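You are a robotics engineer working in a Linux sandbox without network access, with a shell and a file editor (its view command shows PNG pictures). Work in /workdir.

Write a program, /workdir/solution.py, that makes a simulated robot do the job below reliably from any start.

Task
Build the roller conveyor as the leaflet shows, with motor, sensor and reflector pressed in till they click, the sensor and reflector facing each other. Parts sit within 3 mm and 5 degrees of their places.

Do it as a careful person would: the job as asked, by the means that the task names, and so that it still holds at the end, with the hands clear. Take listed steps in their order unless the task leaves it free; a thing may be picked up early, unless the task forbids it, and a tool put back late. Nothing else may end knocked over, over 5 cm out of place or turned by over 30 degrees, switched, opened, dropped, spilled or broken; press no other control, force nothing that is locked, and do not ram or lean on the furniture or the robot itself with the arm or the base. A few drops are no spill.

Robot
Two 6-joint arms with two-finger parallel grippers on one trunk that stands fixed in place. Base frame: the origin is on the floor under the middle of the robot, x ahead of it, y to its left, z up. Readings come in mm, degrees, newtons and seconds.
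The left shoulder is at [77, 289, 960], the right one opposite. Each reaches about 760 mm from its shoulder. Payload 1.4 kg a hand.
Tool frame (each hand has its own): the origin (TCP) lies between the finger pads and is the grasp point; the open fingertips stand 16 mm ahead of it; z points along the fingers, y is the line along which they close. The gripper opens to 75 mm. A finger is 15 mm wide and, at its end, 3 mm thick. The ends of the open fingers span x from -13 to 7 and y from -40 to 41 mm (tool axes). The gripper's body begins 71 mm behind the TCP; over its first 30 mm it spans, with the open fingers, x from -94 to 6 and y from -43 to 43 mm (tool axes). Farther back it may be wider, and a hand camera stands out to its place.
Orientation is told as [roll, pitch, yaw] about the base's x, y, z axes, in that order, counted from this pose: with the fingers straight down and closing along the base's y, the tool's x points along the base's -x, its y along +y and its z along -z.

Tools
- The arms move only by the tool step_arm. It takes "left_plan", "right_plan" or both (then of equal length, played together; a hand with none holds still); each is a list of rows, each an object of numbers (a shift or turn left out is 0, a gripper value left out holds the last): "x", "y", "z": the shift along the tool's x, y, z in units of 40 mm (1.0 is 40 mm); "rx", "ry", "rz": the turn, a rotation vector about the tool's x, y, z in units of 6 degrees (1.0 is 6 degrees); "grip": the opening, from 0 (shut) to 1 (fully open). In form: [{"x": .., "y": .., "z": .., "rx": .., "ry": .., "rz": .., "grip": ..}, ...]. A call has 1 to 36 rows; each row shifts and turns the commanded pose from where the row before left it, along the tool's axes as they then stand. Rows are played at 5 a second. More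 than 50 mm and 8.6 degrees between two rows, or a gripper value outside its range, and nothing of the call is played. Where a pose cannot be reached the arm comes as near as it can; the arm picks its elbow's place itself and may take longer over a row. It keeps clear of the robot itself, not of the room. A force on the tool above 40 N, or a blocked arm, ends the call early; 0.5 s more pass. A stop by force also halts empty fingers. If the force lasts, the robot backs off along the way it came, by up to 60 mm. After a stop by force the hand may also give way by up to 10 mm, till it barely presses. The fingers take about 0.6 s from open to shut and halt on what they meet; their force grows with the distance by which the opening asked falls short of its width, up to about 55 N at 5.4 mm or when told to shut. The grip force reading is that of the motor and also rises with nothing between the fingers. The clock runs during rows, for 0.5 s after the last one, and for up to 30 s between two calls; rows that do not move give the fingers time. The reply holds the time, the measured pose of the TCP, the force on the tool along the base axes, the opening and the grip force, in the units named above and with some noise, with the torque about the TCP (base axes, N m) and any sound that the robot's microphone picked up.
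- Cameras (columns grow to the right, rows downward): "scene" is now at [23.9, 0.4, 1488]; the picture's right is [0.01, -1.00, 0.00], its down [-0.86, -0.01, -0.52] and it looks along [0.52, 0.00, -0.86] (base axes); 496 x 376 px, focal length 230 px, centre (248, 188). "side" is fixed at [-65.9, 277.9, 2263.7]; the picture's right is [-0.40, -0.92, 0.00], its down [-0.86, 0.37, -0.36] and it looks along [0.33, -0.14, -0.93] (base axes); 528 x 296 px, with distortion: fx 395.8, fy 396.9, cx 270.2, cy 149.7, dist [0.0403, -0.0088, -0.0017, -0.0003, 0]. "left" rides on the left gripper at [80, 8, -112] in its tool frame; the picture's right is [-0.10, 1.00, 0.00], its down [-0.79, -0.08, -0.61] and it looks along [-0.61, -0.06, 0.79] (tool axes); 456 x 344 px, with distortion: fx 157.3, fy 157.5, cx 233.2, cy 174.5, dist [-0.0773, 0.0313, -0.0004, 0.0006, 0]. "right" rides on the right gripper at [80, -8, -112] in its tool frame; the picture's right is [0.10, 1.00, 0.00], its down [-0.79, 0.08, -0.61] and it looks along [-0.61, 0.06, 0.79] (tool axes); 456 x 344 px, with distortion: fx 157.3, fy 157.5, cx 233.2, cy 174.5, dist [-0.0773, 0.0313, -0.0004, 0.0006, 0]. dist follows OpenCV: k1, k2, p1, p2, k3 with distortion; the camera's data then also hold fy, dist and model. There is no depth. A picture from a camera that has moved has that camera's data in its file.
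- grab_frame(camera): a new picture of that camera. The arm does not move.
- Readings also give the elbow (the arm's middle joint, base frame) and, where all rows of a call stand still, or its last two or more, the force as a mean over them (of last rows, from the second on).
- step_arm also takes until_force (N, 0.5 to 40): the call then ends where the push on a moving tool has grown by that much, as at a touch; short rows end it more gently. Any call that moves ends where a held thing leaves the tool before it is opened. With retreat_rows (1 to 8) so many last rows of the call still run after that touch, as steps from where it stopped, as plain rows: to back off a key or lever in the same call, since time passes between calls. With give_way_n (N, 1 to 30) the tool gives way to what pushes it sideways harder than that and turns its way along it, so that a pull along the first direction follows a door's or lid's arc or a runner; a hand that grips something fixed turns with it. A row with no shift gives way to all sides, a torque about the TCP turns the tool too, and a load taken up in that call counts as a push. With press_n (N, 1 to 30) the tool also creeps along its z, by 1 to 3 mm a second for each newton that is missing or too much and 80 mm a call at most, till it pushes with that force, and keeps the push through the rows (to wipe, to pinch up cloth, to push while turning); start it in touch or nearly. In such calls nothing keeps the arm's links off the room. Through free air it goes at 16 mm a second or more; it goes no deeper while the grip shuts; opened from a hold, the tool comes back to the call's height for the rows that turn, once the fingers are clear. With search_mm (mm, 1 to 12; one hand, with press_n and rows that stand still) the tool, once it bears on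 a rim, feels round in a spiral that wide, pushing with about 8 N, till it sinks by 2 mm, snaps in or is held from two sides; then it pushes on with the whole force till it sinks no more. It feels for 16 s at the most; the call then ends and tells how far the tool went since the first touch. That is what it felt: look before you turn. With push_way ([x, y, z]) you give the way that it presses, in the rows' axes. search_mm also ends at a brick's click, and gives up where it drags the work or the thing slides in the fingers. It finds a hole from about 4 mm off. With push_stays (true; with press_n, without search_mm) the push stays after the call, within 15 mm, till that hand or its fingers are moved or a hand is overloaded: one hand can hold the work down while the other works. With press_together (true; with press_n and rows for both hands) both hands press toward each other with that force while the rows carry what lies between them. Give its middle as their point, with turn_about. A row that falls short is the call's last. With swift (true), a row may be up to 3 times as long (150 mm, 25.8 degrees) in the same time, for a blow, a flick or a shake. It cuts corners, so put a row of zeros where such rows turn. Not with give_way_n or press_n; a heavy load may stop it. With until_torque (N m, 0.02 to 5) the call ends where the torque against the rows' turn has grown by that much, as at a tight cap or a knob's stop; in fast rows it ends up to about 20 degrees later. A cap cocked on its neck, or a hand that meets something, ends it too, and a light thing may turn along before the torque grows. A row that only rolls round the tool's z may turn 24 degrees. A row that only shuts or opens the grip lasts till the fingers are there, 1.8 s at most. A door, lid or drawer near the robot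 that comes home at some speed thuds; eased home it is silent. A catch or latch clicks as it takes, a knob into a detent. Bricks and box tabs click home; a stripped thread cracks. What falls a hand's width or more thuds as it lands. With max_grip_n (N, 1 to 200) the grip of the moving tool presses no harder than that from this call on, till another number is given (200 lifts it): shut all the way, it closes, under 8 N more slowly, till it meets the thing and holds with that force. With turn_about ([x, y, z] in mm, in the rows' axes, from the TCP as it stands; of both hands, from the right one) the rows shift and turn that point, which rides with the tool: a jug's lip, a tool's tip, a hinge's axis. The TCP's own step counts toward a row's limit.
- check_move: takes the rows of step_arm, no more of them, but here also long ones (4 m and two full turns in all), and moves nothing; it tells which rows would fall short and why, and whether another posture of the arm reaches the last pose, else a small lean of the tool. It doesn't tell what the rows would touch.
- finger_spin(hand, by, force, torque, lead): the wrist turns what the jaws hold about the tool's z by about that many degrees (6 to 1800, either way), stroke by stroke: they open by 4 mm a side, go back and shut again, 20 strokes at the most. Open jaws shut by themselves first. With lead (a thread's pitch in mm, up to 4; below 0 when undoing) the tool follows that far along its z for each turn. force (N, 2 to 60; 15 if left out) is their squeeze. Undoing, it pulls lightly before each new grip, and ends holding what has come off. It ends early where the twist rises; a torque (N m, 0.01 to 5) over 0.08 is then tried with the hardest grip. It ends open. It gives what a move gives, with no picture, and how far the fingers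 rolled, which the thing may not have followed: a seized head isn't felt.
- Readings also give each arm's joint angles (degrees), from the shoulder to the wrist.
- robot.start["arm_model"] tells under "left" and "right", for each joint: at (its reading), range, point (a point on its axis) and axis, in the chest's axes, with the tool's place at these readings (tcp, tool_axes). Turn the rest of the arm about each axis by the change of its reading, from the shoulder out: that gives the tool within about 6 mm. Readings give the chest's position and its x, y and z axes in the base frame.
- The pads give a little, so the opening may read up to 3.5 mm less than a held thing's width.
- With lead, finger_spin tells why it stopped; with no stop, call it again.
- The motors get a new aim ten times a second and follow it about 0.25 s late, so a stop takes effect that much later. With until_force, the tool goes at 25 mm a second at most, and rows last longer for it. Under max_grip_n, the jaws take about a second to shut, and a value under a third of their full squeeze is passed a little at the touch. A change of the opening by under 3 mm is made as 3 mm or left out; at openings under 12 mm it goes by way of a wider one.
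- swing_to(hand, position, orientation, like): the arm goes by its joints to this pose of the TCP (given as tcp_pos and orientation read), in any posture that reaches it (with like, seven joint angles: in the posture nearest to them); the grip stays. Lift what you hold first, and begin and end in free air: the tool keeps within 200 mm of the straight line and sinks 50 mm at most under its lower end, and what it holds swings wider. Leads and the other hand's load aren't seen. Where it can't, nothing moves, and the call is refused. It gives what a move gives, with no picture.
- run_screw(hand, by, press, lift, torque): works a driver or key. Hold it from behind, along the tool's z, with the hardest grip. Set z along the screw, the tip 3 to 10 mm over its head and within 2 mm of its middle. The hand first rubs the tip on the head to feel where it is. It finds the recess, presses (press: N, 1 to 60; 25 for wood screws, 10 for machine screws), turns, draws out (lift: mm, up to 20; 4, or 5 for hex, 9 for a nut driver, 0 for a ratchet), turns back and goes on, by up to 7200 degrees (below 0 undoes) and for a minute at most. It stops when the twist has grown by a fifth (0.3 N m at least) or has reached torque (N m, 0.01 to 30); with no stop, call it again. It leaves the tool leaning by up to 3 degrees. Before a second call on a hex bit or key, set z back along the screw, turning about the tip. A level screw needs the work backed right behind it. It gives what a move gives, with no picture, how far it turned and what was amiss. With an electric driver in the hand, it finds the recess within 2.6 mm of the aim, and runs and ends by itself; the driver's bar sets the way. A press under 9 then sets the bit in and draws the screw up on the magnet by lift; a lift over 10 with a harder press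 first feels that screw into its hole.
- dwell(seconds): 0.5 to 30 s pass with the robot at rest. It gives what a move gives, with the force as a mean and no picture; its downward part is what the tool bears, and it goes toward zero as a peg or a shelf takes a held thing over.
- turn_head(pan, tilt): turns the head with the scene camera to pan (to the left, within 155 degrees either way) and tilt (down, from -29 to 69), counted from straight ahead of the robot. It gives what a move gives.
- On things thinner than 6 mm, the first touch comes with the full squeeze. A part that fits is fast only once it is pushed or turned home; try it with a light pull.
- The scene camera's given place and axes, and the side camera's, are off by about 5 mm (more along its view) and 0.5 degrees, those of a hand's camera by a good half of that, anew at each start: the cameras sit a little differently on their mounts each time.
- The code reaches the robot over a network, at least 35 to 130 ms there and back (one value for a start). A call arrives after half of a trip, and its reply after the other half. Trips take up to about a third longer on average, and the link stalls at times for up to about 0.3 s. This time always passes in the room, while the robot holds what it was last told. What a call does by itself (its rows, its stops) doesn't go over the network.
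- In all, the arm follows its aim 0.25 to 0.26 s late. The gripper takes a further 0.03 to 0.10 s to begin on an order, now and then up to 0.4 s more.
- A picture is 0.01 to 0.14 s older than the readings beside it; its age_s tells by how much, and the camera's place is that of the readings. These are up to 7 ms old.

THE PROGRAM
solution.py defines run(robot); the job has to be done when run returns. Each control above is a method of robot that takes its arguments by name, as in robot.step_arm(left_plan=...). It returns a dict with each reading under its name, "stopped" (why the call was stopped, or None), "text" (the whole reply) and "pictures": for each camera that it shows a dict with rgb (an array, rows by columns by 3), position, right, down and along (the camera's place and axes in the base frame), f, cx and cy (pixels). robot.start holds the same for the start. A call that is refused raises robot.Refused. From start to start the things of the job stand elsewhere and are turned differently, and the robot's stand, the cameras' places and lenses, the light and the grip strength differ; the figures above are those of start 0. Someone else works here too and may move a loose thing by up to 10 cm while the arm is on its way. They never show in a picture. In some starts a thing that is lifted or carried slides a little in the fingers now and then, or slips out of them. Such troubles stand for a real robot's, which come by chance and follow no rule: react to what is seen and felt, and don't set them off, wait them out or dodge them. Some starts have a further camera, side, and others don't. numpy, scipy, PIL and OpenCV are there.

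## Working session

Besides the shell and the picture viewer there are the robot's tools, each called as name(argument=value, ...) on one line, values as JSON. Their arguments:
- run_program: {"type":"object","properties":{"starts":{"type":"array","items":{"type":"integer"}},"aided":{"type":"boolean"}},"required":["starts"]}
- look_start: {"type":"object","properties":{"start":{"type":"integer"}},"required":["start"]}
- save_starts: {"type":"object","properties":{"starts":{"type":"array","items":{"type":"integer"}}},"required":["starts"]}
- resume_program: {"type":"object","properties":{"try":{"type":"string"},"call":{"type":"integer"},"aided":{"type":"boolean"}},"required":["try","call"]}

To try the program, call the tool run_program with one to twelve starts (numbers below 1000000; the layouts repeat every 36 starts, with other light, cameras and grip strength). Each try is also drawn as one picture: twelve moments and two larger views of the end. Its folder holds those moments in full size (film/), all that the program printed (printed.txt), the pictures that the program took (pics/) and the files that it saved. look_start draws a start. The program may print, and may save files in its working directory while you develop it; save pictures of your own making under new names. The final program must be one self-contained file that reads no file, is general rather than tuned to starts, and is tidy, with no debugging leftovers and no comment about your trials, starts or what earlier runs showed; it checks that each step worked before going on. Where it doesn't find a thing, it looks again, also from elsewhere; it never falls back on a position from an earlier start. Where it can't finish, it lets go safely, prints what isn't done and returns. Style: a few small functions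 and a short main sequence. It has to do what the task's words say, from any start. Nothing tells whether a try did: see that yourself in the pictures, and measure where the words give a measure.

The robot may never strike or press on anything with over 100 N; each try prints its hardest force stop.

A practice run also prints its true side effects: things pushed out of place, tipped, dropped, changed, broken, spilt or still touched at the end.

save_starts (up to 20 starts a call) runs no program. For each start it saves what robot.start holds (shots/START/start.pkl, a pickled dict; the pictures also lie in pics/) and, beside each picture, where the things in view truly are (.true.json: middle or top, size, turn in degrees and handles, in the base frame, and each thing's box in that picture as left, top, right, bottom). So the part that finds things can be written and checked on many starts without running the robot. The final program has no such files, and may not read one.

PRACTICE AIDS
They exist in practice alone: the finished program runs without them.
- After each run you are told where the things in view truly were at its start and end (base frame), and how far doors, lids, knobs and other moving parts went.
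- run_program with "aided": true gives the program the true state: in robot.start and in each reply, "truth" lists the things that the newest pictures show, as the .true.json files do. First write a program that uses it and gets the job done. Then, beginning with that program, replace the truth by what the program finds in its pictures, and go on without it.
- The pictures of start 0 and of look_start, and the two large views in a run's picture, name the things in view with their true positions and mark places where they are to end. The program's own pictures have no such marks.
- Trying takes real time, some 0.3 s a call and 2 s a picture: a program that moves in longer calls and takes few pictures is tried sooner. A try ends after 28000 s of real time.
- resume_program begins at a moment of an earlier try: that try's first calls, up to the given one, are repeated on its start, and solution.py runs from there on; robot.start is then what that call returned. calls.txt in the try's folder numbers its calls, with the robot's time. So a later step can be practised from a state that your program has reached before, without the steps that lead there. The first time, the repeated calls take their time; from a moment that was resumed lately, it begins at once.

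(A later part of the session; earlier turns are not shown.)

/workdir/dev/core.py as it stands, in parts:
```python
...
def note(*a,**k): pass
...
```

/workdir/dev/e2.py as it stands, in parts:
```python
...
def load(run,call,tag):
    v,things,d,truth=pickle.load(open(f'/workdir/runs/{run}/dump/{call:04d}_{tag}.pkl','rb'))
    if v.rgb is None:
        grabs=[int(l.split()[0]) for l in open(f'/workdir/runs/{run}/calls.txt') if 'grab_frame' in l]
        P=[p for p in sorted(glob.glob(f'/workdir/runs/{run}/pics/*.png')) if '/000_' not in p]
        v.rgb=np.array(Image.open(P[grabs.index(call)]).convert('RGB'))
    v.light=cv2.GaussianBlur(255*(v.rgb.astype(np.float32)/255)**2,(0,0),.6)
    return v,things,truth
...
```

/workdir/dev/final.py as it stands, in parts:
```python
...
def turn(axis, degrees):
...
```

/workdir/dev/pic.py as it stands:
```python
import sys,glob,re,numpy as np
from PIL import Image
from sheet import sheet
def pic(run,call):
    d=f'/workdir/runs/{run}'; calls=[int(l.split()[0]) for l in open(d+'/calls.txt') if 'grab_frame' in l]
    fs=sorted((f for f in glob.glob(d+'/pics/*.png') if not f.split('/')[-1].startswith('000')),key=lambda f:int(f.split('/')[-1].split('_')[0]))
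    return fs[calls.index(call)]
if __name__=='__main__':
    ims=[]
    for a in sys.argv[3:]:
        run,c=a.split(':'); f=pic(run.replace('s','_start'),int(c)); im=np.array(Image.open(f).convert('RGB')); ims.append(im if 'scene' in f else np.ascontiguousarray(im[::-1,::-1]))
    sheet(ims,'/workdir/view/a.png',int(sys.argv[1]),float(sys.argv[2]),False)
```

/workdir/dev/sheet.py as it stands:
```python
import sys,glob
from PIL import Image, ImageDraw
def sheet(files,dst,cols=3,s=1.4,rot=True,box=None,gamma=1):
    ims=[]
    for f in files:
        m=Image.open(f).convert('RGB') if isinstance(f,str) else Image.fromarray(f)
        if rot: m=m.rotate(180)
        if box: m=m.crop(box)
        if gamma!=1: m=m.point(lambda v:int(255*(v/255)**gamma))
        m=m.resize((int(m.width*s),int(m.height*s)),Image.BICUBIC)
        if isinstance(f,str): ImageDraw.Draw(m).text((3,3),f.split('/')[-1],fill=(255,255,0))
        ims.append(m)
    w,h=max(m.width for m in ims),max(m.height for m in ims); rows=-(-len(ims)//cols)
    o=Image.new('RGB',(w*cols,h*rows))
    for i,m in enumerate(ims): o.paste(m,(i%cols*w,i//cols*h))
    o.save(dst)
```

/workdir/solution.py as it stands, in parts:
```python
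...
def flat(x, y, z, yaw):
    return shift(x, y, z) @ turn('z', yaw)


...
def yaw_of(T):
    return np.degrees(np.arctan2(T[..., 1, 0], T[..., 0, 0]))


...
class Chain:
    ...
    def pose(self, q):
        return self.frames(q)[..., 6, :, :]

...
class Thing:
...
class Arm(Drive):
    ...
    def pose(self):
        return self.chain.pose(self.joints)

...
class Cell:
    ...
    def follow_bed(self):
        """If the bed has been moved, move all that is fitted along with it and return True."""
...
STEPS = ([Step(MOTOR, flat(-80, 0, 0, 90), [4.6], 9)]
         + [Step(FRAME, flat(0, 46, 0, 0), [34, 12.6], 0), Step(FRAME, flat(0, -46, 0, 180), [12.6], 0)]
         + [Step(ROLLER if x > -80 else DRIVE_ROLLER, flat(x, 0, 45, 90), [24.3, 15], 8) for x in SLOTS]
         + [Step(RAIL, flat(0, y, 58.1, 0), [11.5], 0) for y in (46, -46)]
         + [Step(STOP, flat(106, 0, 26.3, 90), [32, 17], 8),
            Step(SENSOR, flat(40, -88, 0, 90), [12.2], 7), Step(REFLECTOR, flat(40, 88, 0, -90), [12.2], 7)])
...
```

```bash
cd /workdir/dev; python3 pic.py 4 0.8 047s220:967 047s220:976 047s220:986 047s220:991 047s220:992 047s220:1000 047s220:1008 047s220:1015 047s220:1020 047s220:1027 047s220:1033 047s220:1049 047s220:1054 047s220:1062 047s220:1071 047s220:1075; sed -n '1000,1056p' ../runs/047_start220/calls.txt | awk '{printf "%s:%s ",$1,substr($4,1,5)}'
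```

```text
1000:grab_ 1001:step_ 1002:step_ 1003:step_ 1004:step_ 1005:step_ 1006:step_ 1007:swing 1008:grab_ 1009:step_ 1010:step_ 1011:swing 1012:step_ 1013:step_ 1014:turn_ 1015:grab_ 1016:step_ 1017:step_ 1018:step_ 1019:swing 1020:grab_ 1021:grab_ 1022:step_ 1023:grab_ 1024:step_ 1025:grab_ 1026:step_ 1027:grab_ 1028:step_ 1029:step_ 1030:step_ 1031:step_ 1032:step_ 1033:grab_ 1034:step_ 1035:swing 1036:step_ 1037:step_ 1038:step_ 1039:step_ 1040:step_ 1041:step_ 1042:step_ 1043:step_ 1044:step_ 1045:step_ 1046:step_ 1047:step_ 1048:step_ 1049:grab_ 1050:step_ 1051:swing 1052:step_ 1053:swing 1054:grab_ 1055:step_ 1056:swing 
```

View /workdir/view/a.png

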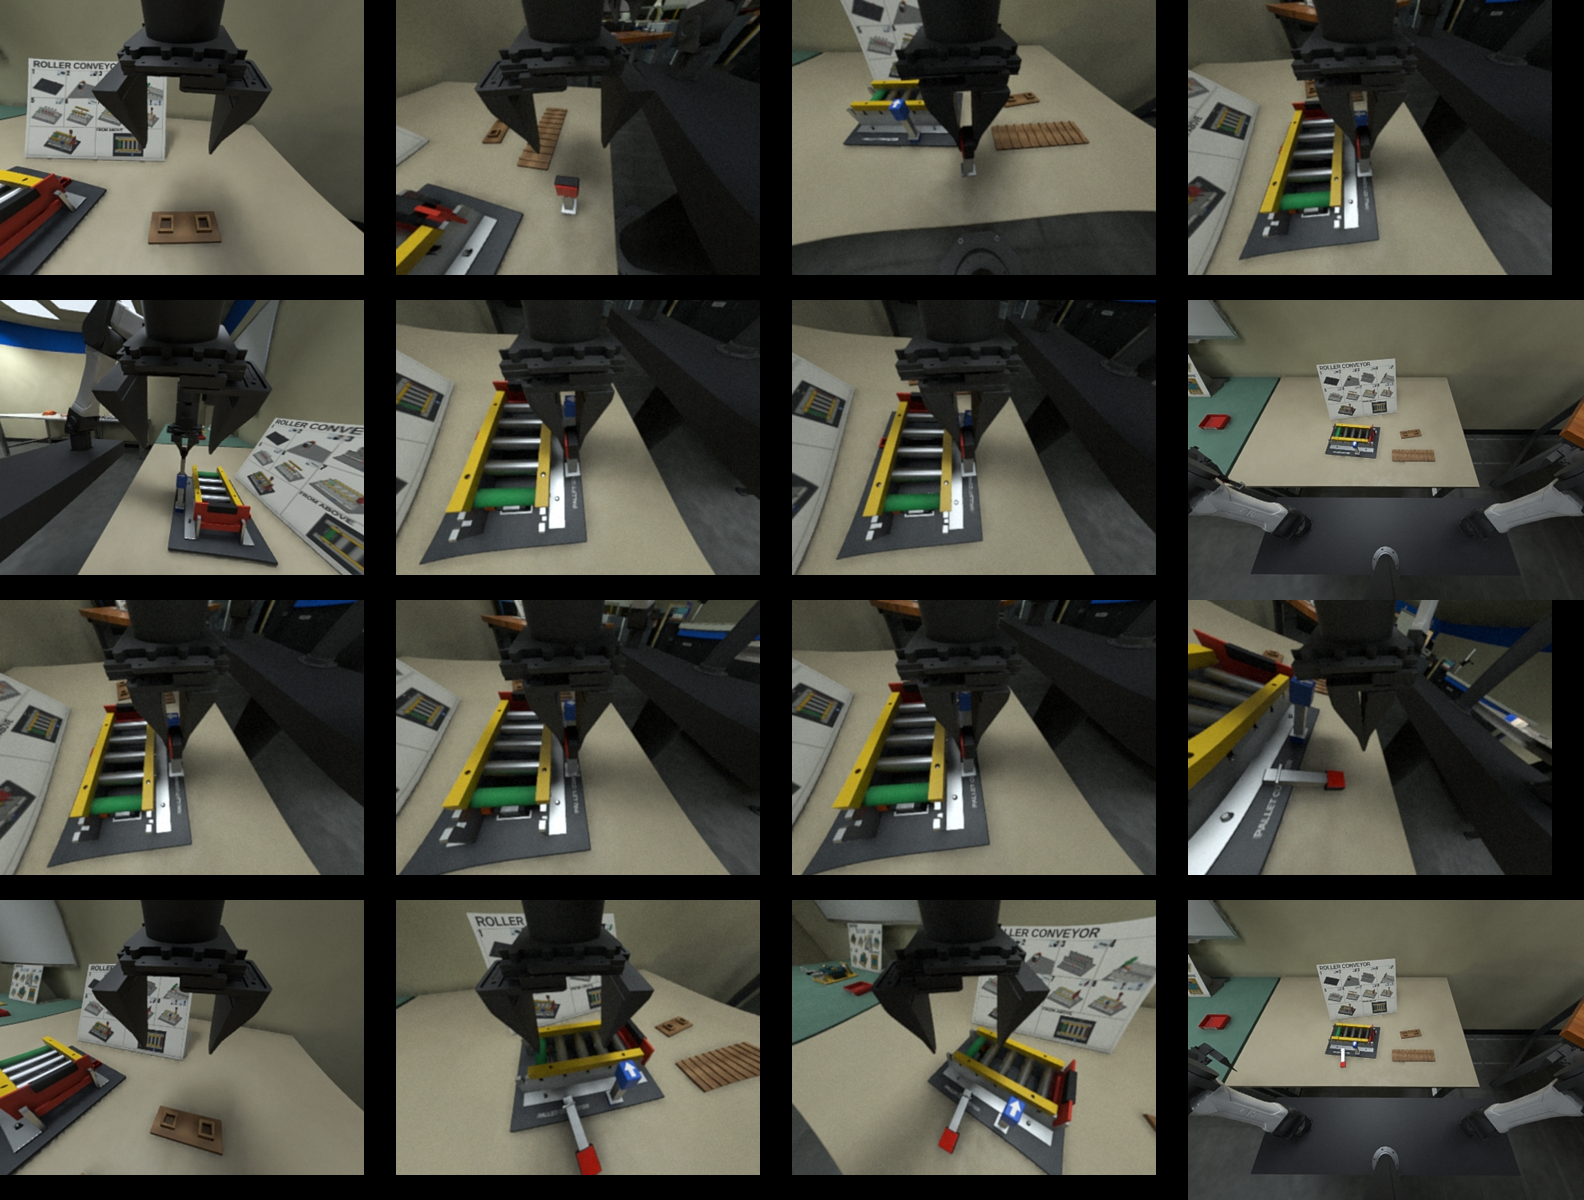

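```bash
cd /workdir; grep -n "def follow_bed" -A34 src/p8_cell.py; grep -n "def seats_of" -A12 src/p*.py; grep -n "^STEPS" -B12 -A14 src/p*.py; grep -n "def sight_assembly" -A30 src/p*.py; grep -n "^BED" -A4 src/p3_shapes.py
```

```text
204:    def follow_bed(self):
205-        """If the bed has been moved, move all that is fitted along with it and return True."""
206-        view, assembly, before = self.overview(), self.assembly, self.bed.pose
207-        found, score = find([view], BED, before[:2, 3] + AROUND, self.rim, self.besides(*assembly))
208-        note('follow', score, distance(BED, before, found.pose), truth=found)  #dbg
209-        if score < 0.55 or distance(BED, before, found.pose) < 7:
210-            return False
211-        for thing in assembly:
212-            thing.pose = found.pose @ inv(before) @ thing.pose
213-        return True
214-
215-
216-def get_to_know(cell):
217-    """Find the things from above, calibrate both arms on the bed, and search for what is still lacking."""
218-    for arm in cell.arms:
219-        arm.swing(arm.model.solve(arm.rest_pose()))
220-    for pan in (0, 15, -15):
221-        if set(cell.lacking()) & {BED, LEAFLET, SENSOR, REFLECTOR}:
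222-            view = cell.overview(pan)
223-            cell.gather([view], (0.5,), (BED, LEAFLET))
224-            cell.gather([view], (0.8, 0.65))
225-    if set(cell.lacking()) & {BED, LEAFLET}:
226-        raise Trouble('the bed and the leaflet are not both in sight')
227-    for _ in range(3):
228-        learnt = [learn_arm(cell.use(arm), cell.bed, cell.things) for arm in cell.arms]
229-        cell.things[0].pose = cell.arms[0].chain.place @ inv(cell.arms[0].model.place) @ MOUNT_POSE
230-        if not cell.follow_bed() and all(learnt):
231-            return
232-    raise Trouble("the hands' cameras do not find the bed")
233-
234-
src/p9_work.py:18:def seats_of(cell, step):
src/p9_work.py-19-    """The poses in which a part is at home. Those that rest on the frames follow the frames' play."""
src/p9_work.py-20-    seat = cell.bed.pose @ step.seat
src/p9_work.py-21-    plays = [untwist(inv(seat) @ t.pose @ inv(cell.bed.pose @ t.seat) @ seat) for t in cell.assembly
src/p9_work.py-22-             if t.kind is FRAME and step.seat[2, 3] > 0 and abs(t.seat[1, 3] - step.seat[1, 3]) < 50]
src/p9_work.py-23-    if plays:
src/p9_work.py-24-        seat = seat @ twist(np.mean(plays, 0) * [1, 1, 0, 0, 0, 1])
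src/p9_work.py-25-    rolls = LEANS if step.kind in ROLLERS else [0]
src/p9_work.py-26-    return np.array([seat @ turn('z', 180 * half) @ turn('x', roll) for half in {0, step.kind.half_turn} for roll in rolls])
src/p9_work.py-27-
src/p9_work.py-28-
src/p9_work.py-29-def plan_for(cell, part, step):
src/p9_work.py-30-    return Plan(cell, part, seats_of(cell, step), step.entries[0] + 8)
src/p9_work.py-1-
src/p9_work.py-2-
src/p9_work.py-3-# ---------------------------------------------------------------- handling the parts
src/p9_work.py-4-
src/p9_work.py-5-Step = namedtuple('Step', 'kind seat entries tilt')      # entries: the heights over its seat at which a part may catch
src/p9_work.py:6:STEPS = ([Step(MOTOR, flat(-80, 0, 0, 90), [4.6], 9)]
src/p9_work.py-7-         + [Step(FRAME, flat(0, 46, 0, 0), [34, 12.6], 0), Step(FRAME, flat(0, -46, 0, 180), [12.6], 0)]
src/p9_work.py-8-         + [Step(ROLLER if x > -80 else DRIVE_ROLLER, flat(x, 0, 45, 90), [24.3, 15], 8) for x in SLOTS]
src/p9_work.py-9-         + [Step(RAIL, flat(0, y, 58.1, 0), [11.5], 0) for y in (46, -46)]
src/p9_work.py-10-         + [Step(STOP, flat(106, 0, 26.3, 90), [32, 17], 8),
src/p9_work.py-11-            Step(SENSOR, flat(40, -88, 0, 90), [12.2], 7), Step(REFLECTOR, flat(40, 88, 0, -90), [12.2], 7)])
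src/p9_work.py-12-HOVER = 50                               # the height over its seat at which a part is clear of all
src/p9_work.py-13-CLICKING = MOTOR, *POSTS
src/p9_work.py-14-ATTEMPTS = 4
src/p9_work.py-15-AWKWARD = 24                             # a grasp that costs more is worth some preparation
src/p9_work.py-16-
src/p9_work.py-17-
src/p9_work.py-18-def seats_of(cell, step):
src/p9_work.py-19-    """The poses in which a part is at home. Those that rest on the frames follow the frames' play."""
src/p9_work.py-20-    seat = cell.bed.pose @ step.seat
src/p9_work.py:276:def sight_assembly(cell, arm, part):
src/p9_work.py-277-    """A view that is set right by the assembly in it, and the motion from the arm's world to the true one."""
src/p9_work.py-278-    view, assembly = cell.look(arm), cell.assembly
src/p9_work.py-279-    found = fit([view], assembly, shift(*part.middle), (4, 4, 4, 1, 1, 1), COARSE[1:], [part, *cell.besides(part, *assembly)])
src/p9_work.py-280-    note('view', found.quality, found.size, untwist(shift(*-part.middle) @ found.motion @ shift(*part.middle)))  #dbg
src/p9_work.py-281-    if found.quality < 0.4:
src/p9_work.py-282-        raise Trouble('the bed is not where it was')
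src/p9_work.py-283-    view.pose = inv(found.motion) @ view.pose
src/p9_work.py-284-    return view, inv(found.motion)
src/p9_work.py-285-
src/p9_work.py-286-
src/p9_work.py-287-def measure_play(cell, views, part):
src/p9_work.py-288-    """Find how the frames stand and lean within the play of their pins."""
src/p9_work.py-289-    for frame in [t for t in cell.assembly if t.kind is FRAME]:
src/p9_work.py-290-        frame.pose = seat = cell.bed.pose @ frame.seat
src/p9_work.py-291-        frame.pose = fit(views, [frame], seat, (1, 1, 0.1, 1, 0.1, 0.5), FINE, [part, *cell.besides(part, frame)]).motion @ seat
src/p9_work.py-292-
src/p9_work.py-293-
src/p9_work.py-294-class Fitting:
src/p9_work.py-295-    """Puts the part that an arm holds into one of a step's seats."""
src/p9_work.py-296-
src/p9_work.py-297-    def __init__(self, cell, arm, step, index):
src/p9_work.py-298-        self.cell, self.arm, self.step, self.index = cell, arm, step, index
src/p9_work.py-299-        self.part, self.seat, self.arms = arm.load, seats_of(cell, step)[index], [arm]
src/p9_work.py-300-        self.attempt, arm.clicked = 0, False
src/p9_work.py-301-
src/p9_work.py-302-    def locate(self):
src/p9_work.py-303-        """Measure where the seat lies for this arm."""
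src/p9_work.py-304-        self.part.pose = self.arm.held
src/p9_work.py-305-        view, motion = sight_assembly(self.cell, self.arm, self.part)
src/p9_work.py-306-        self.seat = inv(motion) @ seats_of(self.cell, self.step)[self.index]
204:BED = Kind('bed', bed_shape(), [(0, 0, -15, 140, 105, 15, 0), (40, 88, 6, 10.5, 10.5, 6, 0),
205-                                (40, -88, 6, 10.5, 10.5, 6, 0), (-80, 0, 2, 17.6, 23.7, 2.6, 0)]
206-           + [(x, y, 6, 0, 0, 6, 2.5) for x in (-80, 80) for y in (-61, 61)],
207-           [g for y in (-88, 88) for g in grasps(21, [(0, 12, 0)], PITCHES[:4], (0, 90, 180, 270), shift(40, y))],
208-           rests=[shift(z=11.3)])
```

```bash
cd /workdir/dev; python3 pic.py 4 0.8 047s220:887 047s220:900 047s220:912 047s220:927 047s220:928 047s220:942 047s220:952 047s220:955; sed -n '880,992p' ../runs/047_start220/calls.txt | awk '{printf "%s:%s ",$1,substr($4,1,2)}'
```

```text
880:st 881:sw 882:gr 883:st 884:sw 885:gr 886:st 887:gr 888:st 889:sw 890:gr 891:st 892:gr 893:st 894:gr 895:st 896:st 897:gr 898:st 899:st 900:gr 901:st 902:st 903:st 904:st 905:st 906:st 907:st 908:st 909:sw 910:st 911:sw 912:gr 913:st 914:sw 915:gr 916:st 917:gr 918:st 919:gr 920:st 921:st 922:gr 923:st 924:st 925:st 926:sw 927:gr 928:gr 929:st 930:gr 931:st 932:gr 933:st 934:gr 935:st 936:gr 937:st 938:gr 939:st 940:gr 941:st 942:gr 943:st 944:st 945:sw 946:st 947:st 948:st 949:st 950:sw 951:tu 952:gr 953:st 954:st 955:gr 956:st 957:st 958:st 959:st 960:st 961:st 962:st 963:st 964:sw 965:st 966:sw 967:gr 968:st 969:sw 970:gr 971:st 972:sw 973:st 974:st 975:sw 976:gr 977:st 978:sw 979:gr 980:st 981:gr 982:st 983:gr 984:st 985:st 986:gr 987:st 988:st 989:st 990:sw 991:gr 992:gr 
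```

View /workdir/view/a.png

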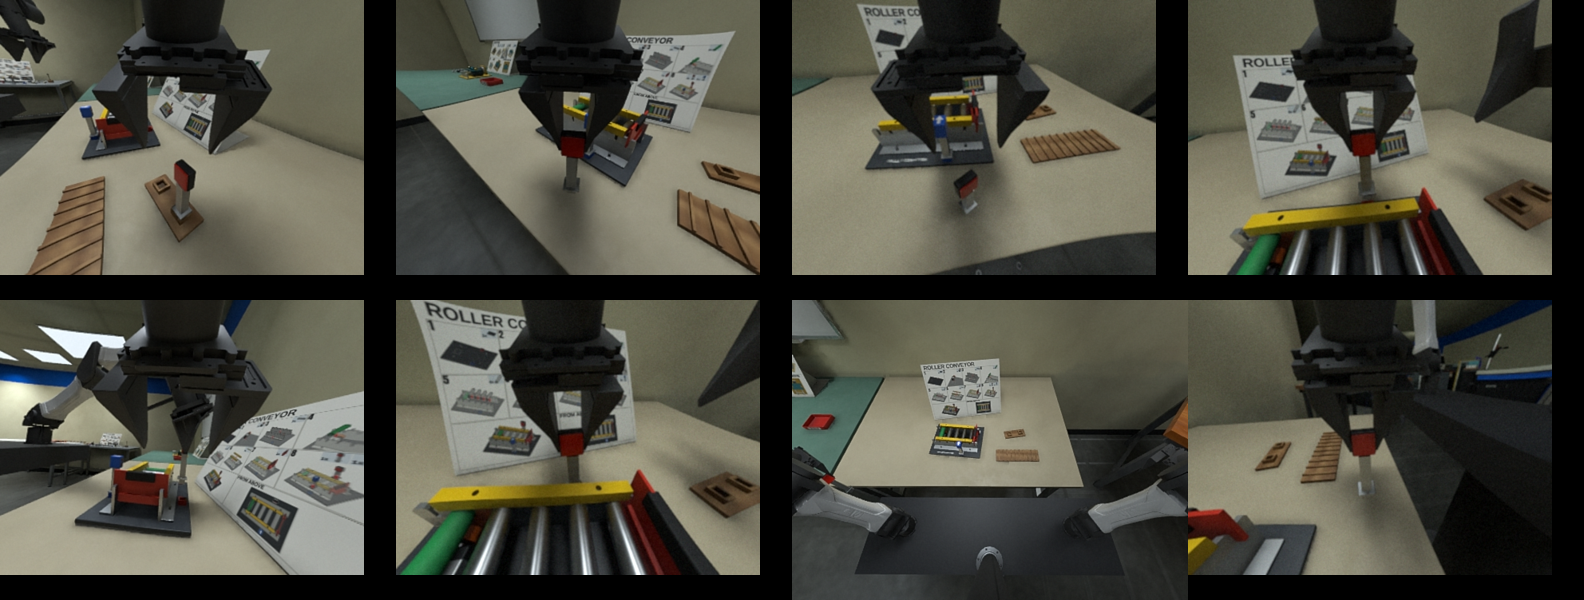

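```bash
cd /workdir; for d in runs/047_start*; do echo "$d $(stat -c %y $d/solution.py $d/pics/000_left.png $d/film.png | cut -c12-19 | tr '\n' ' ') $(wc -l < $d/calls.txt)"; done; for r in 044 045 046; do echo $r $(stat -c %y runs/${r}_start*/film.png | cut -c12-19 | sort | tr '\n' ' '); done; grep -n "^def find" -A26 src/p7_find.py; grep -n "def overview" -A22 src/p8_cell.py; grep -n "^class View" -A22 src/p5_vision.py; grep -n "^AROUND" src/p*.py; grep -n "def assembly" -A4 src/p8_cell.py; grep -n "def distance" -A8 src/p*.py; grep -n "self.rim" src/p8_cell.py | head -4; grep -n "^class Thing" -A16 src/p3_shapes.py
```

```text
runs/047_start213 06:27:47 00:00:00 00:00:00  1039
runs/047_start214 06:27:04 00:00:00 00:00:00  915
runs/047_start215 06:27:04 00:00:00 00:00:00  1159
runs/047_start216 06:27:49 00:00:00 00:00:00  985
runs/047_start217 06:27:23 00:00:00 00:00:00  851
runs/047_start218 06:27:26 00:00:00 00:00:00  1017
runs/047_start219 06:27:49 00:00:00 00:00:00  820
runs/047_start220 06:27:47 00:00:00 00:00:00  2069
runs/047_start221 06:27:24 00:00:00 00:00:00  924
runs/047_start222 06:27:04 00:00:00 00:00:00  1261
runs/047_start223 06:27:22 00:00:00 00:00:00  1003
runs/047_start224 06:27:04 00:00:00 00:00:00  907
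044 00:00:00 00:00:00 00:00:00 00:00:00 00:00:00 00:00:00 00:00:00 00:00:00 00:00:00 00:00:00 00:00:00 00:00:00
045 00:00:00 00:00:00 00:00:00 00:00:00 00:00:00 00:00:00 00:00:00 00:00:00 00:00:00 00:00:00 00:00:00 00:00:00
046 00:00:00 00:00:00 00:00:00 00:00:00 00:00:00 00:00:00
221:def find(views, kind, area, rim, others):
222-    """The best match for a kind of thing at rest within an area, and its score."""
223-    masks = [unexplained(view, rim, rivals(kind, others)) for view in views]
224-    poses = [*itertools.islice(proposals(views, masks, kind, kind.rests, area), 4),
225-             *[t.pose @ flat(x, 0, 8, 90) for t in others if t.kind is STAND and kind in POSTS for x in (-32.5, 32.5)]]
226-    best = max((judge(views, kind, pose, others) for pose in poses), key=lambda f: f[1])
227-    return max([best] + [judge(views, kind, best[0].pose @ twin, others) for twin in kind.twins[1:]], key=lambda f: f[1])
228-
229-
230-def tumbles(kind, heights):
231-    """Poses in which a part may have come to lie after a fall, with its lowest point at one of these heights."""
232-    for rest in [*kind.rests, *kind.falls]:
233-        x, y, z = np.ptp(apply(rest, kind.shape.corners), axis=0) / 2
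234-        slopes = [[np.degrees(np.arcsin(rise / half)) for rise in range(-36, 37, 12) if abs(rise) < 0.7 * half] for half in (x, max(y, z))]
235-        for pitch, roll, height in itertools.product(*slopes, heights):
236-            pose = turn('y', pitch) @ turn('x', roll) @ rest
237-            yield shift(z=height - apply(pose, kind.shape.corners)[:, 2].min()) @ pose
238-
239-
240:def find_fallen(views, kind, area, rim, others):
241-    """The best match for a part that may lie anyhow within an area, on or against other things, and its score."""
242-    bed = next(t for t in others if t.kind is BED)
243-    heights = (0, 11, 23, 35, 47, 59, 70) if norm(bed.middle[:2] - area.mean(0)) < 260 else (0, 8)
244-    masks = [unexplained(view, rim, [t for t in rivals(kind, others) if not t.fitted and t is not bed]) for view in views]
245-    poses = proposals(views, masks, kind, tumbles(kind, heights), area)
246-    found = [(None, 0)]
247-    for pose in itertools.islice((p for p in itertools.islice(poses, 200) if abs(clearance(moved(p, kind.balls), others)) < 8), 16):
248-        thing = Thing(kind, pose)
249-        for blurs in (COARSE[:4], COARSE[3:7]):
250-            frame = thing.pose @ shift(*kind.shape.middle)
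251-            thing.pose = fit(views, [thing], frame, (8, 8, 8, 0.1 if kind in ROLLERS else 8, 8, 8), blurs, others).motion @ thing.pose
252-        found.append((thing, judge(views, kind, thing.pose, others)[1] + np.mean([marking_support(v, thing, others) for v in views]) / 3))
253-    note('fallen', [f[1] for f in found])  #dbg
254-    return max(found, key=lambda f: f[1])
255-
256-
257-def orient(view, part, others):
258-    """Tell which way round a part lies, by this view and the earlier ones. Return whether that has changed."""
259-    twins = [scan(view, part.kind, part.pose @ twin, others) for twin in part.kind.twins]
260-    votes = part.votes + np.array([score + marking_support(view, thing, others) for thing, score in twins])
261-    note('twins', [t[1] for t in twins], [marking_support(view, t[0], others) for t in twins], list(votes))  #dbg
262-    best = votes.argmax()
263-    part.pose, part.votes = twins[best][0].pose if best else part.pose, np.roll(votes, -best)
264-    return best > 0
265-
71:    def overview(self, pan=0):
72-        self.use()
73-        self.robot.turn_head(pan=pan, tilt=60)
74-        view = View(self.robot.grab_frame(camera='scene')['pictures']['scene'])
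75-        balance(view, table_colour([view]))
76-        self.rim = table_rim(view) if self.rim is None else self.rim
77-        return view
78-
79-    def gather(self, views, demands, kinds=STOCK):
80-        """Add the lacking things that the views show, the clearest first. Return where others might lie."""
81-        hunches = {}
82-        for demand, kind in itertools.product(demands, kinds):
83-            while kind in self.lacking():
84-                others = self.things + [t for t in self.refuted if t.kind is kind]
85-                thing, score = hunches[kind] = find(views, kind, WORK_AREA, self.rim, others)
86-                note('find', kind.name, demand, score, thing.middle, truth=thing)  #dbg
87-                if score < demand:
88-                    break
89-                self.things.append(thing)
90-        return [thing.middle for thing, score in hunches.values() if 0.35 < score < demands[-1]]
91-
92-    def blind_spots(self, views):
93-        """Points over the free table, the one that the views have shown least first."""
10:class View:
11-    """A picture with its camera, and a mask of the pixels that show the room."""
12-
13-    def __init__(self, picture):
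14-        self.rgb, self.pose = picture['rgb'], camera_pose(picture)
15-        self.f = np.array([picture['f'], picture.get('fy', picture['f'])])
16-        self.centre = np.array([picture['cx'], picture['cy']]) - 0.5
17-        self.dist = np.array(picture.get('dist', np.zeros(5)), float)
18-        self.grounds = ['table']      # the colours against which things are looked for
19-        self.light = cv2.GaussianBlur(255 * (self.rgb.astype(np.float32) / 255) ** 2, (0, 0), 0.6)
20-        rows, columns = np.indices(self.rgb.shape[:2])
21-        self.mask = np.uint8(norm((np.dstack([columns, rows]) - self.centre) / self.f, axis=2) < 1.25)
22-        self.mask[:3] = self.mask[-3:] = self.mask[:, :3] = self.mask[:, -3:] = 0
23-
24-    def pixels(self, points, pose=None):
25-        x, y, z = np.moveaxis(apply(inv(self.pose if pose is None else pose), points), -1, 0)
26-        x, y = np.clip(np.array([x, y]) / np.maximum(z, 1e-3), -9, 9)
27-        r = np.minimum(x * x + y * y, 4)
28-        k1, k2, p1, p2, k3 = self.dist
29-        g = 1 + r * (k1 + r * (k2 + r * k3))
30-        return np.stack([x * g + 2 * p1 * x * y + p2 * (r + 2 * x * x),
31-                         y * g + p1 * (r + 2 * y * y) + 2 * p2 * x * y], -1) * self.f + self.centre
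32-
src/p8_cell.py:8:AROUND = np.array([[-130], [130]])       # how far from its old place a thing is looked for first
27:    def assembly(self):
28-        return [t for t in self.things if t.kind is BED or t.fitted]
29-
30-    def besides(self, *things):
31-        return [t for t in self.things if t not in things]
src/p7_find.py:134:def distance(kind, A, B):
src/p7_find.py-135-    """How far the corners of a thing move between two poses."""
src/p7_find.py-136-    corners = kind.shape.corners
src/p7_find.py-137-    return min(norm(apply(A @ turn('z', 180 * half), corners) - apply(B, corners), axis=1).max()
src/p7_find.py-138-               for half in {0, kind.half_turn})
src/p7_find.py-139-
src/p7_find.py-140-
src/p7_find.py-141-def lies_on(plate, point):
src/p7_find.py-142-    return plate.kind.shape.holds(apply(inv(plate.pose), point[None]) * [1, 1, 0] + [0, 0, -1 if plate.kind is BED else 1])[0]
15:        self.robot, self.rim, self.mishaps, self.shaken = robot, None, 0, False
67:                self.rim = table_rim(view, self.rim)
76:        self.rim = table_rim(view) if self.rim is None else self.rim
85:                thing, score = hunches[kind] = find(views, kind, WORK_AREA, self.rim, others)
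267:class Thing:
268-    def __init__(self, kind, pose):
269-        self.kind, self.pose = kind, pose
270-        self.fitted = False
271-        self.belief = float(kind in (BED, LEAFLET, MOUNT))      # that it is there: a clear view from near by makes it 1
272-        self.score = 0.0         # its best match in a view from near by
273-        self.votes = 0.0         # for each of its twins, from close views
274-        self.failed = []         # grasps that did not work on it
275-        self.tries = 0           # how often it has been lowered onto its seat
276-        self.unseen = 0          # how often in a row it has not shown in the fingers as it should
277-
278-    @property
279-    def sure(self):
280-        return self.belief > 0
281-
282-    @property
283-    def middle(self):
```

```bash
cd /workdir; for r in $(ls runs | cut -c1-3 | sort -u | tail -30); do echo "$r n=$(ls -d runs/${r}_* | wc -l) $(stat -c %y runs/${r}_*/solution.py | cut -c9-16 | sort | head -1) maxcalls=$(for d in runs/${r}_*; do wc -l < $d/calls.txt; done | sort -n | tail -1)"; done
cd dev; cat > flip.py <<'EOF'
import json,sys,numpy as np
from PIL import Image
from pic import pic
import importlib
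S=importlib.import_module(sys.argv[1])
def picture(f):
    j=json.load(open(f[:-4]+'.json')); j['rgb']=np.array(Image.open(f).convert('RGB')); return j
class R:
    def __init__(s,f): s.f=f
    def turn_head(s,**k): pass
    def grab_frame(s,camera): return {'pictures':{'scene':picture(s.f)}}
for run,call,x,y,yaw,n in [('047_start220',952,512,184,-95,12),('047_start220',1015,512,184,-95,12)]:
  for dx,dy,da in [(0,0,0),(-50,40,10)]:
    c=object.__new__(S.Cell); c.robot=R(pic(run,call)); c.rim=None; c.use=lambda *a:None
    true=S.flat(x,y,S.TABLE+11.3,yaw)
    bed=S.Thing(S.BED,S.flat(x+dx,y+dy,S.TABLE+11.3,yaw+da)); c.things=[bed]
    try: c.bed=bed
    except AttributeError: pass
    for st in S.STEPS[:n]:
        t=S.Thing(st.kind,bed.pose@st.seat); t.fitted=True; c.things.append(t)
    moved=c.follow_bed()
    print(call,(dx,dy,da),'moved',moved,np.round(bed.pose[:2,3]),round(float(S.yaw_of(bed.pose))))
EOF
python3 flip.py final_047
```

```text
017 n=3 25 12:03 maxcalls=342
018 n=1 25 12:18 maxcalls=126
019 n=3 25 12:30 maxcalls=804
020 n=1 25 12:53 maxcalls=76
021 n=3 25 13:01 maxcalls=425
022 n=6 25 13:23 maxcalls=1911
023 n=6 25 14:50 maxcalls=667
024 n=12 25 15:36 maxcalls=782
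025 n=2 25 16:13 maxcalls=333
026 n=12 25 16:36 maxcalls=1351
027 n=2 25 17:40 maxcalls=335
028 n=12 25 18:00 maxcalls=1187
029 n=12 25 18:54 maxcalls=1170
030 n=12 25 19:47 maxcalls=1649
031 n=1 25 21:04 maxcalls=1023
032 n=12 25 21:35 maxcalls=1301
033 n=12 25 22:33 maxcalls=1141
034 n=1 25 23:19 maxcalls=134
035 n=12 25 23:27 maxcalls=1259
036 n=12 26 00:25 maxcalls=1281
037 n=12 26 01:17 maxcalls=1186
038 n=1 26 01:59 maxcalls=164
040 n=1 26 02:34 maxcalls=219
041 n=1 26 02:42 maxcalls=531
042 n=12 26 02:59 maxcalls=1191
043 n=12 26 03:51 maxcalls=977
044 n=12 26 04:35 maxcalls=1064
045 n=12 26 05:14 maxcalls=1507
046 n=6 26 06:12 maxcalls=537
047 n=12 26 06:27 maxcalls=2069
952 (0, 0, 0) moved True [516. 182.] 85
952 (-50, 40, 10) moved True [516. 182.] 85
1015 (0, 0, 0) moved True [516. 182.] 85
1015 (-50, 40, 10) moved True [516. 182.] 85
```

```bash
cd /workdir/dev; ./E <<'EOF'
sub(8, """        note('follow', score,""", """        if len(assembly) > 1 and found.pose[:3, 0] @ before[:3, 0] < 0:      # fitted parts hide what tells its ends apart
            found.pose = found.pose @ turn('z', 180)
        note('follow', score,""")
EOF
python3 lint.py; diff final.py final_047.py; python3 flip.py final
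cat > flip2.py <<'EOF'
import json,glob,numpy as np
from PIL import Image
import final as N, final_047 as O
def picture(f):
    j=json.load(open(f[:-4]+'.json')); j['rgb']=np.array(Image.open(f).convert('RGB')); return j
class R:
    def __init__(s,f): s.f=f
    def turn_head(s,**k): pass
    def grab_frame(s,camera): return {'pictures':{'scene':picture(s.f)}}
beds={213:(406,57,155),214:(389,-1,159),215:(485,-55,-92),216:(445,-1,-85),217:(348,99,172),218:(425,52,-99),219:(438,58,-89),220:(512,184,-95),221:(372,32,168),222:(377,101,-92),223:(450,197,2),224:(431,117,92)}
for s,(x,y,yaw) in beds.items():
    d=f'/workdir/runs/047_start{s}'
    calls=[int(l.split()[0]) for l in open(d+'/calls.txt') if 'grab_frame' in l]
    fs=sorted((f for f in glob.glob(d+'/pics/*.png') if not f.split('/')[-1].startswith('000')),key=lambda f:int(f.split('/')[-1].split('_')[0]))
    late=[(c,f) for c,f in zip(calls,fs) if 'scene' in f and c>200][:6]
    for call,f in late:
        out=[]
        for S in (O,N):
            c=object.__new__(S.Cell); c.robot=R(f); c.rim=None; c.use=lambda *a:None
            bed=S.Thing(S.BED,S.flat(x,y,S.TABLE+11.3,yaw)); c.things=[bed]
            try: c.bed=bed
            except AttributeError: pass
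            t=S.Thing(S.MOTOR,bed.pose@S.STEPS[0].seat); t.fitted=True; c.things.append(t)
            m=c.follow_bed(); out.append((m,*np.round(bed.pose[:2,3]-[x,y]).astype(int).tolist(),round((float(S.yaw_of(bed.pose))-yaw+180)%360-180)))
        print(s,call,'old',out[0],'new',out[1])
EOF
timeout 100 python3 flip2.py
```

```text
unused: ['run']
attrs never read: set()
long [] lines 2350
[]
1680,1681d1679
<         if len(assembly) > 1 and found.pose[:3, 0] @ before[:3, 0] < 0:      # fitted parts hide what tells its ends apart
<             found.pose = found.pose @ turn('z', 180)
952 (0, 0, 0) moved False [512. 184.] -95
952 (-50, 40, 10) moved True [516. 182.] -95
1015 (0, 0, 0) moved False [512. 184.] -95
1015 (-50, 40, 10) moved True [516. 182.] -95
215 903 old (True, 4, -6, 0) new (True, 4, -6, 0)
220 843 old (False, 0, 0, 0) new (False, 0, 0, 0)
220 952 old (True, 4, -2, 180) new (False, 0, 0, 0)
220 1015 old (True, 4, -2, 180) new (False, 0, 0, 0)
220 1075 old (False, 0, 0, 0) new (False, 0, 0, 0)
220 1183 old (False, 0, 0, 0) new (False, 0, 0, 0)
220 1185 old (False, 0, 0, 0) new (False, 0, 0, 0)
222 209 old (False, 0, 0, 0) new (False, 0, 0, 0)
222 234 old (False, 0, 0, 0) new (False, 0, 0, 0)
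222 349 old (False, 0, 0, 0) new (False, 0, 0, 0)
222 385 old (False, 0, 0, 0) new (False, 0, 0, 0)
222 407 old (False, 0, 0, 0) new (False, 0, 0, 0)
222 426 old (False, 0, 0, 0) new (False, 0, 0, 0)
223 807 old (False, 0, 0, 0) new (False, 0, 0, 0)
```

```bash
cd /workdir; cp dev/final.py solution.py; cp dev/final.py dev/final_048.py
```

```text
(no output)
```

run_program(starts=[220], aided=true)

```text
start 220: the program ran to its end; ended at 1868 s after 996 calls; force stops 0; side effects: none; picture: runs/048_start220/film.png
truly, at the start (base frame, mm): conveyor bed middle [512.0, 184.0, 752.0], turned -95.0 degrees; side frame middle [479.0, 522.0, 775.0], turned -91.0 degrees; guide rail middle [334.0, 362.0, 748.0], turned -79.0 degrees; side frame middle [609.0, 537.0, 775.0], turned -93.0 degrees; guide rail middle [533.0, 516.0, 748.0], turned -96.0 degrees; drive roller middle [515.0, -340.0, 751.0], turned 40.0 degrees; steel roller middle [415.0, -234.0, 759.0], turned -90.0 degrees; steel roller middle [415.0, -58.0, 759.0], turned -90.0 degrees; steel roller middle [306.0, -76.0, 751.0], turned -135.0 degrees; steel roller middle [415.0, -146.0, 759.0], turned -90.0 degrees; end stop middle [562.0, -250.0, 770.0], turned -104.0 degrees; gear motor middle [573.0, -26.0, 754.0], turned 61.0 degrees; light sensor middle [560.0, -109.0, 800.0], turned -83.0 degrees; reflector middle [567.0, -174.0, 800.0], turned -83.0 degrees; roller cradle middle [415.0, -145.0, 746.0], turned -90.0 degrees; conveyor leaflet middle [790.0, 153.0, 873.0], turned -81.0 degrees
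truly, at the end (base frame, mm): conveyor bed middle [512.0, 184.0, 752.0], turned -95.0 degrees; side frame middle [569.0, 178.0, 786.0], turned 85.0 degrees; guide rail middle [558.0, 180.0, 817.0], turned -95.0 degrees; side frame middle [454.0, 189.0, 786.0], turned -95.0 degrees; guide rail middle [465.0, 188.0, 817.0], turned 85.0 degrees; drive roller middle [518.0, 264.0, 796.0], turned -95.0 degrees; steel roller middle [507.0, 144.0, 796.0], turned -95.0 degrees; steel roller middle [511.0, 184.0, 796.0], turned -95.0 degrees; steel roller middle [514.0, 224.0, 796.0], turned -95.0 degrees; steel roller middle [503.0, 104.0, 796.0], turned -95.0 degrees; end stop middle [501.0, 78.0, 807.0], turned -95.0 degrees; gear motor middle [527.0, 263.0, 768.0], turned -95.0 degrees; light sensor middle [421.0, 152.0, 803.0], turned -96.0 degrees; reflector middle [596.0, 136.0, 803.0], turned -95.0 degrees
trying again: the motor is not where it was
trying again: the left arm does not reach
the conveyor is built
```

```bash
cd /workdir/dev; echo "220 512 184 752 -95 569 178 786 85 558 180 817 -95 454 189 786 -95 465 188 817 85 518 264 796 -95 507 144 796 -95 511 184 796 -95 514 224 796 -95 503 104 796 -95 501 78 807 -95 527 263 768 -95 421 152 803 -96 596 136 803 -95" | python3 ck2.py; cmp ../solution.py final_048.py && echo same; grep -c "truth" ../solution.py
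```

```text
220 OK  max 1.7 mm (roller) 1 deg | 0.7 0.3 0.8 1.2 1.4 1.3 1.0 1.7 1.6 1.3 0.9 0.3 0.1
same
0
```

View /workdir/runs/048_start220/film.png

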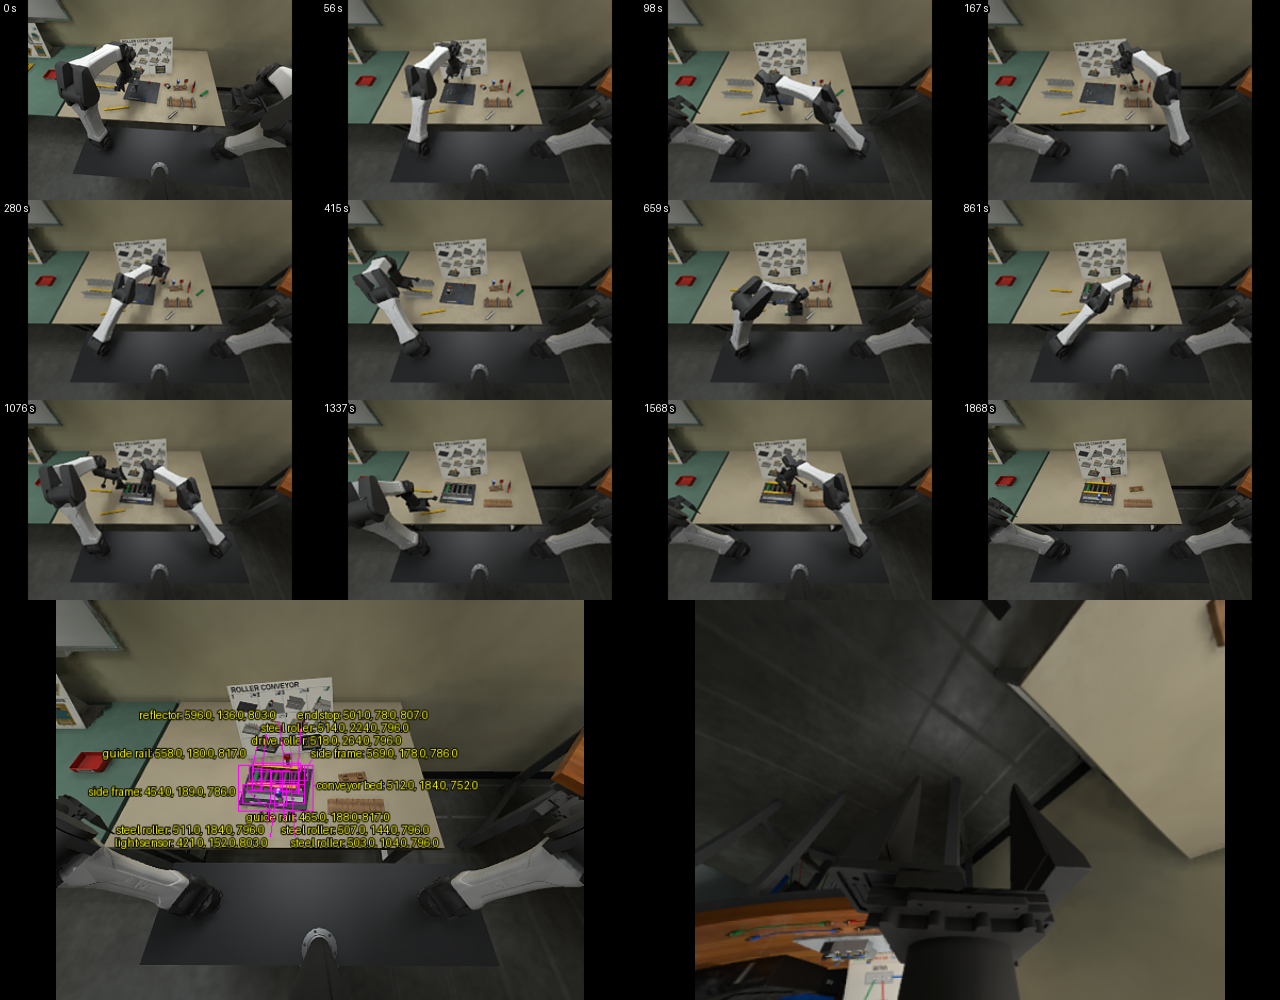

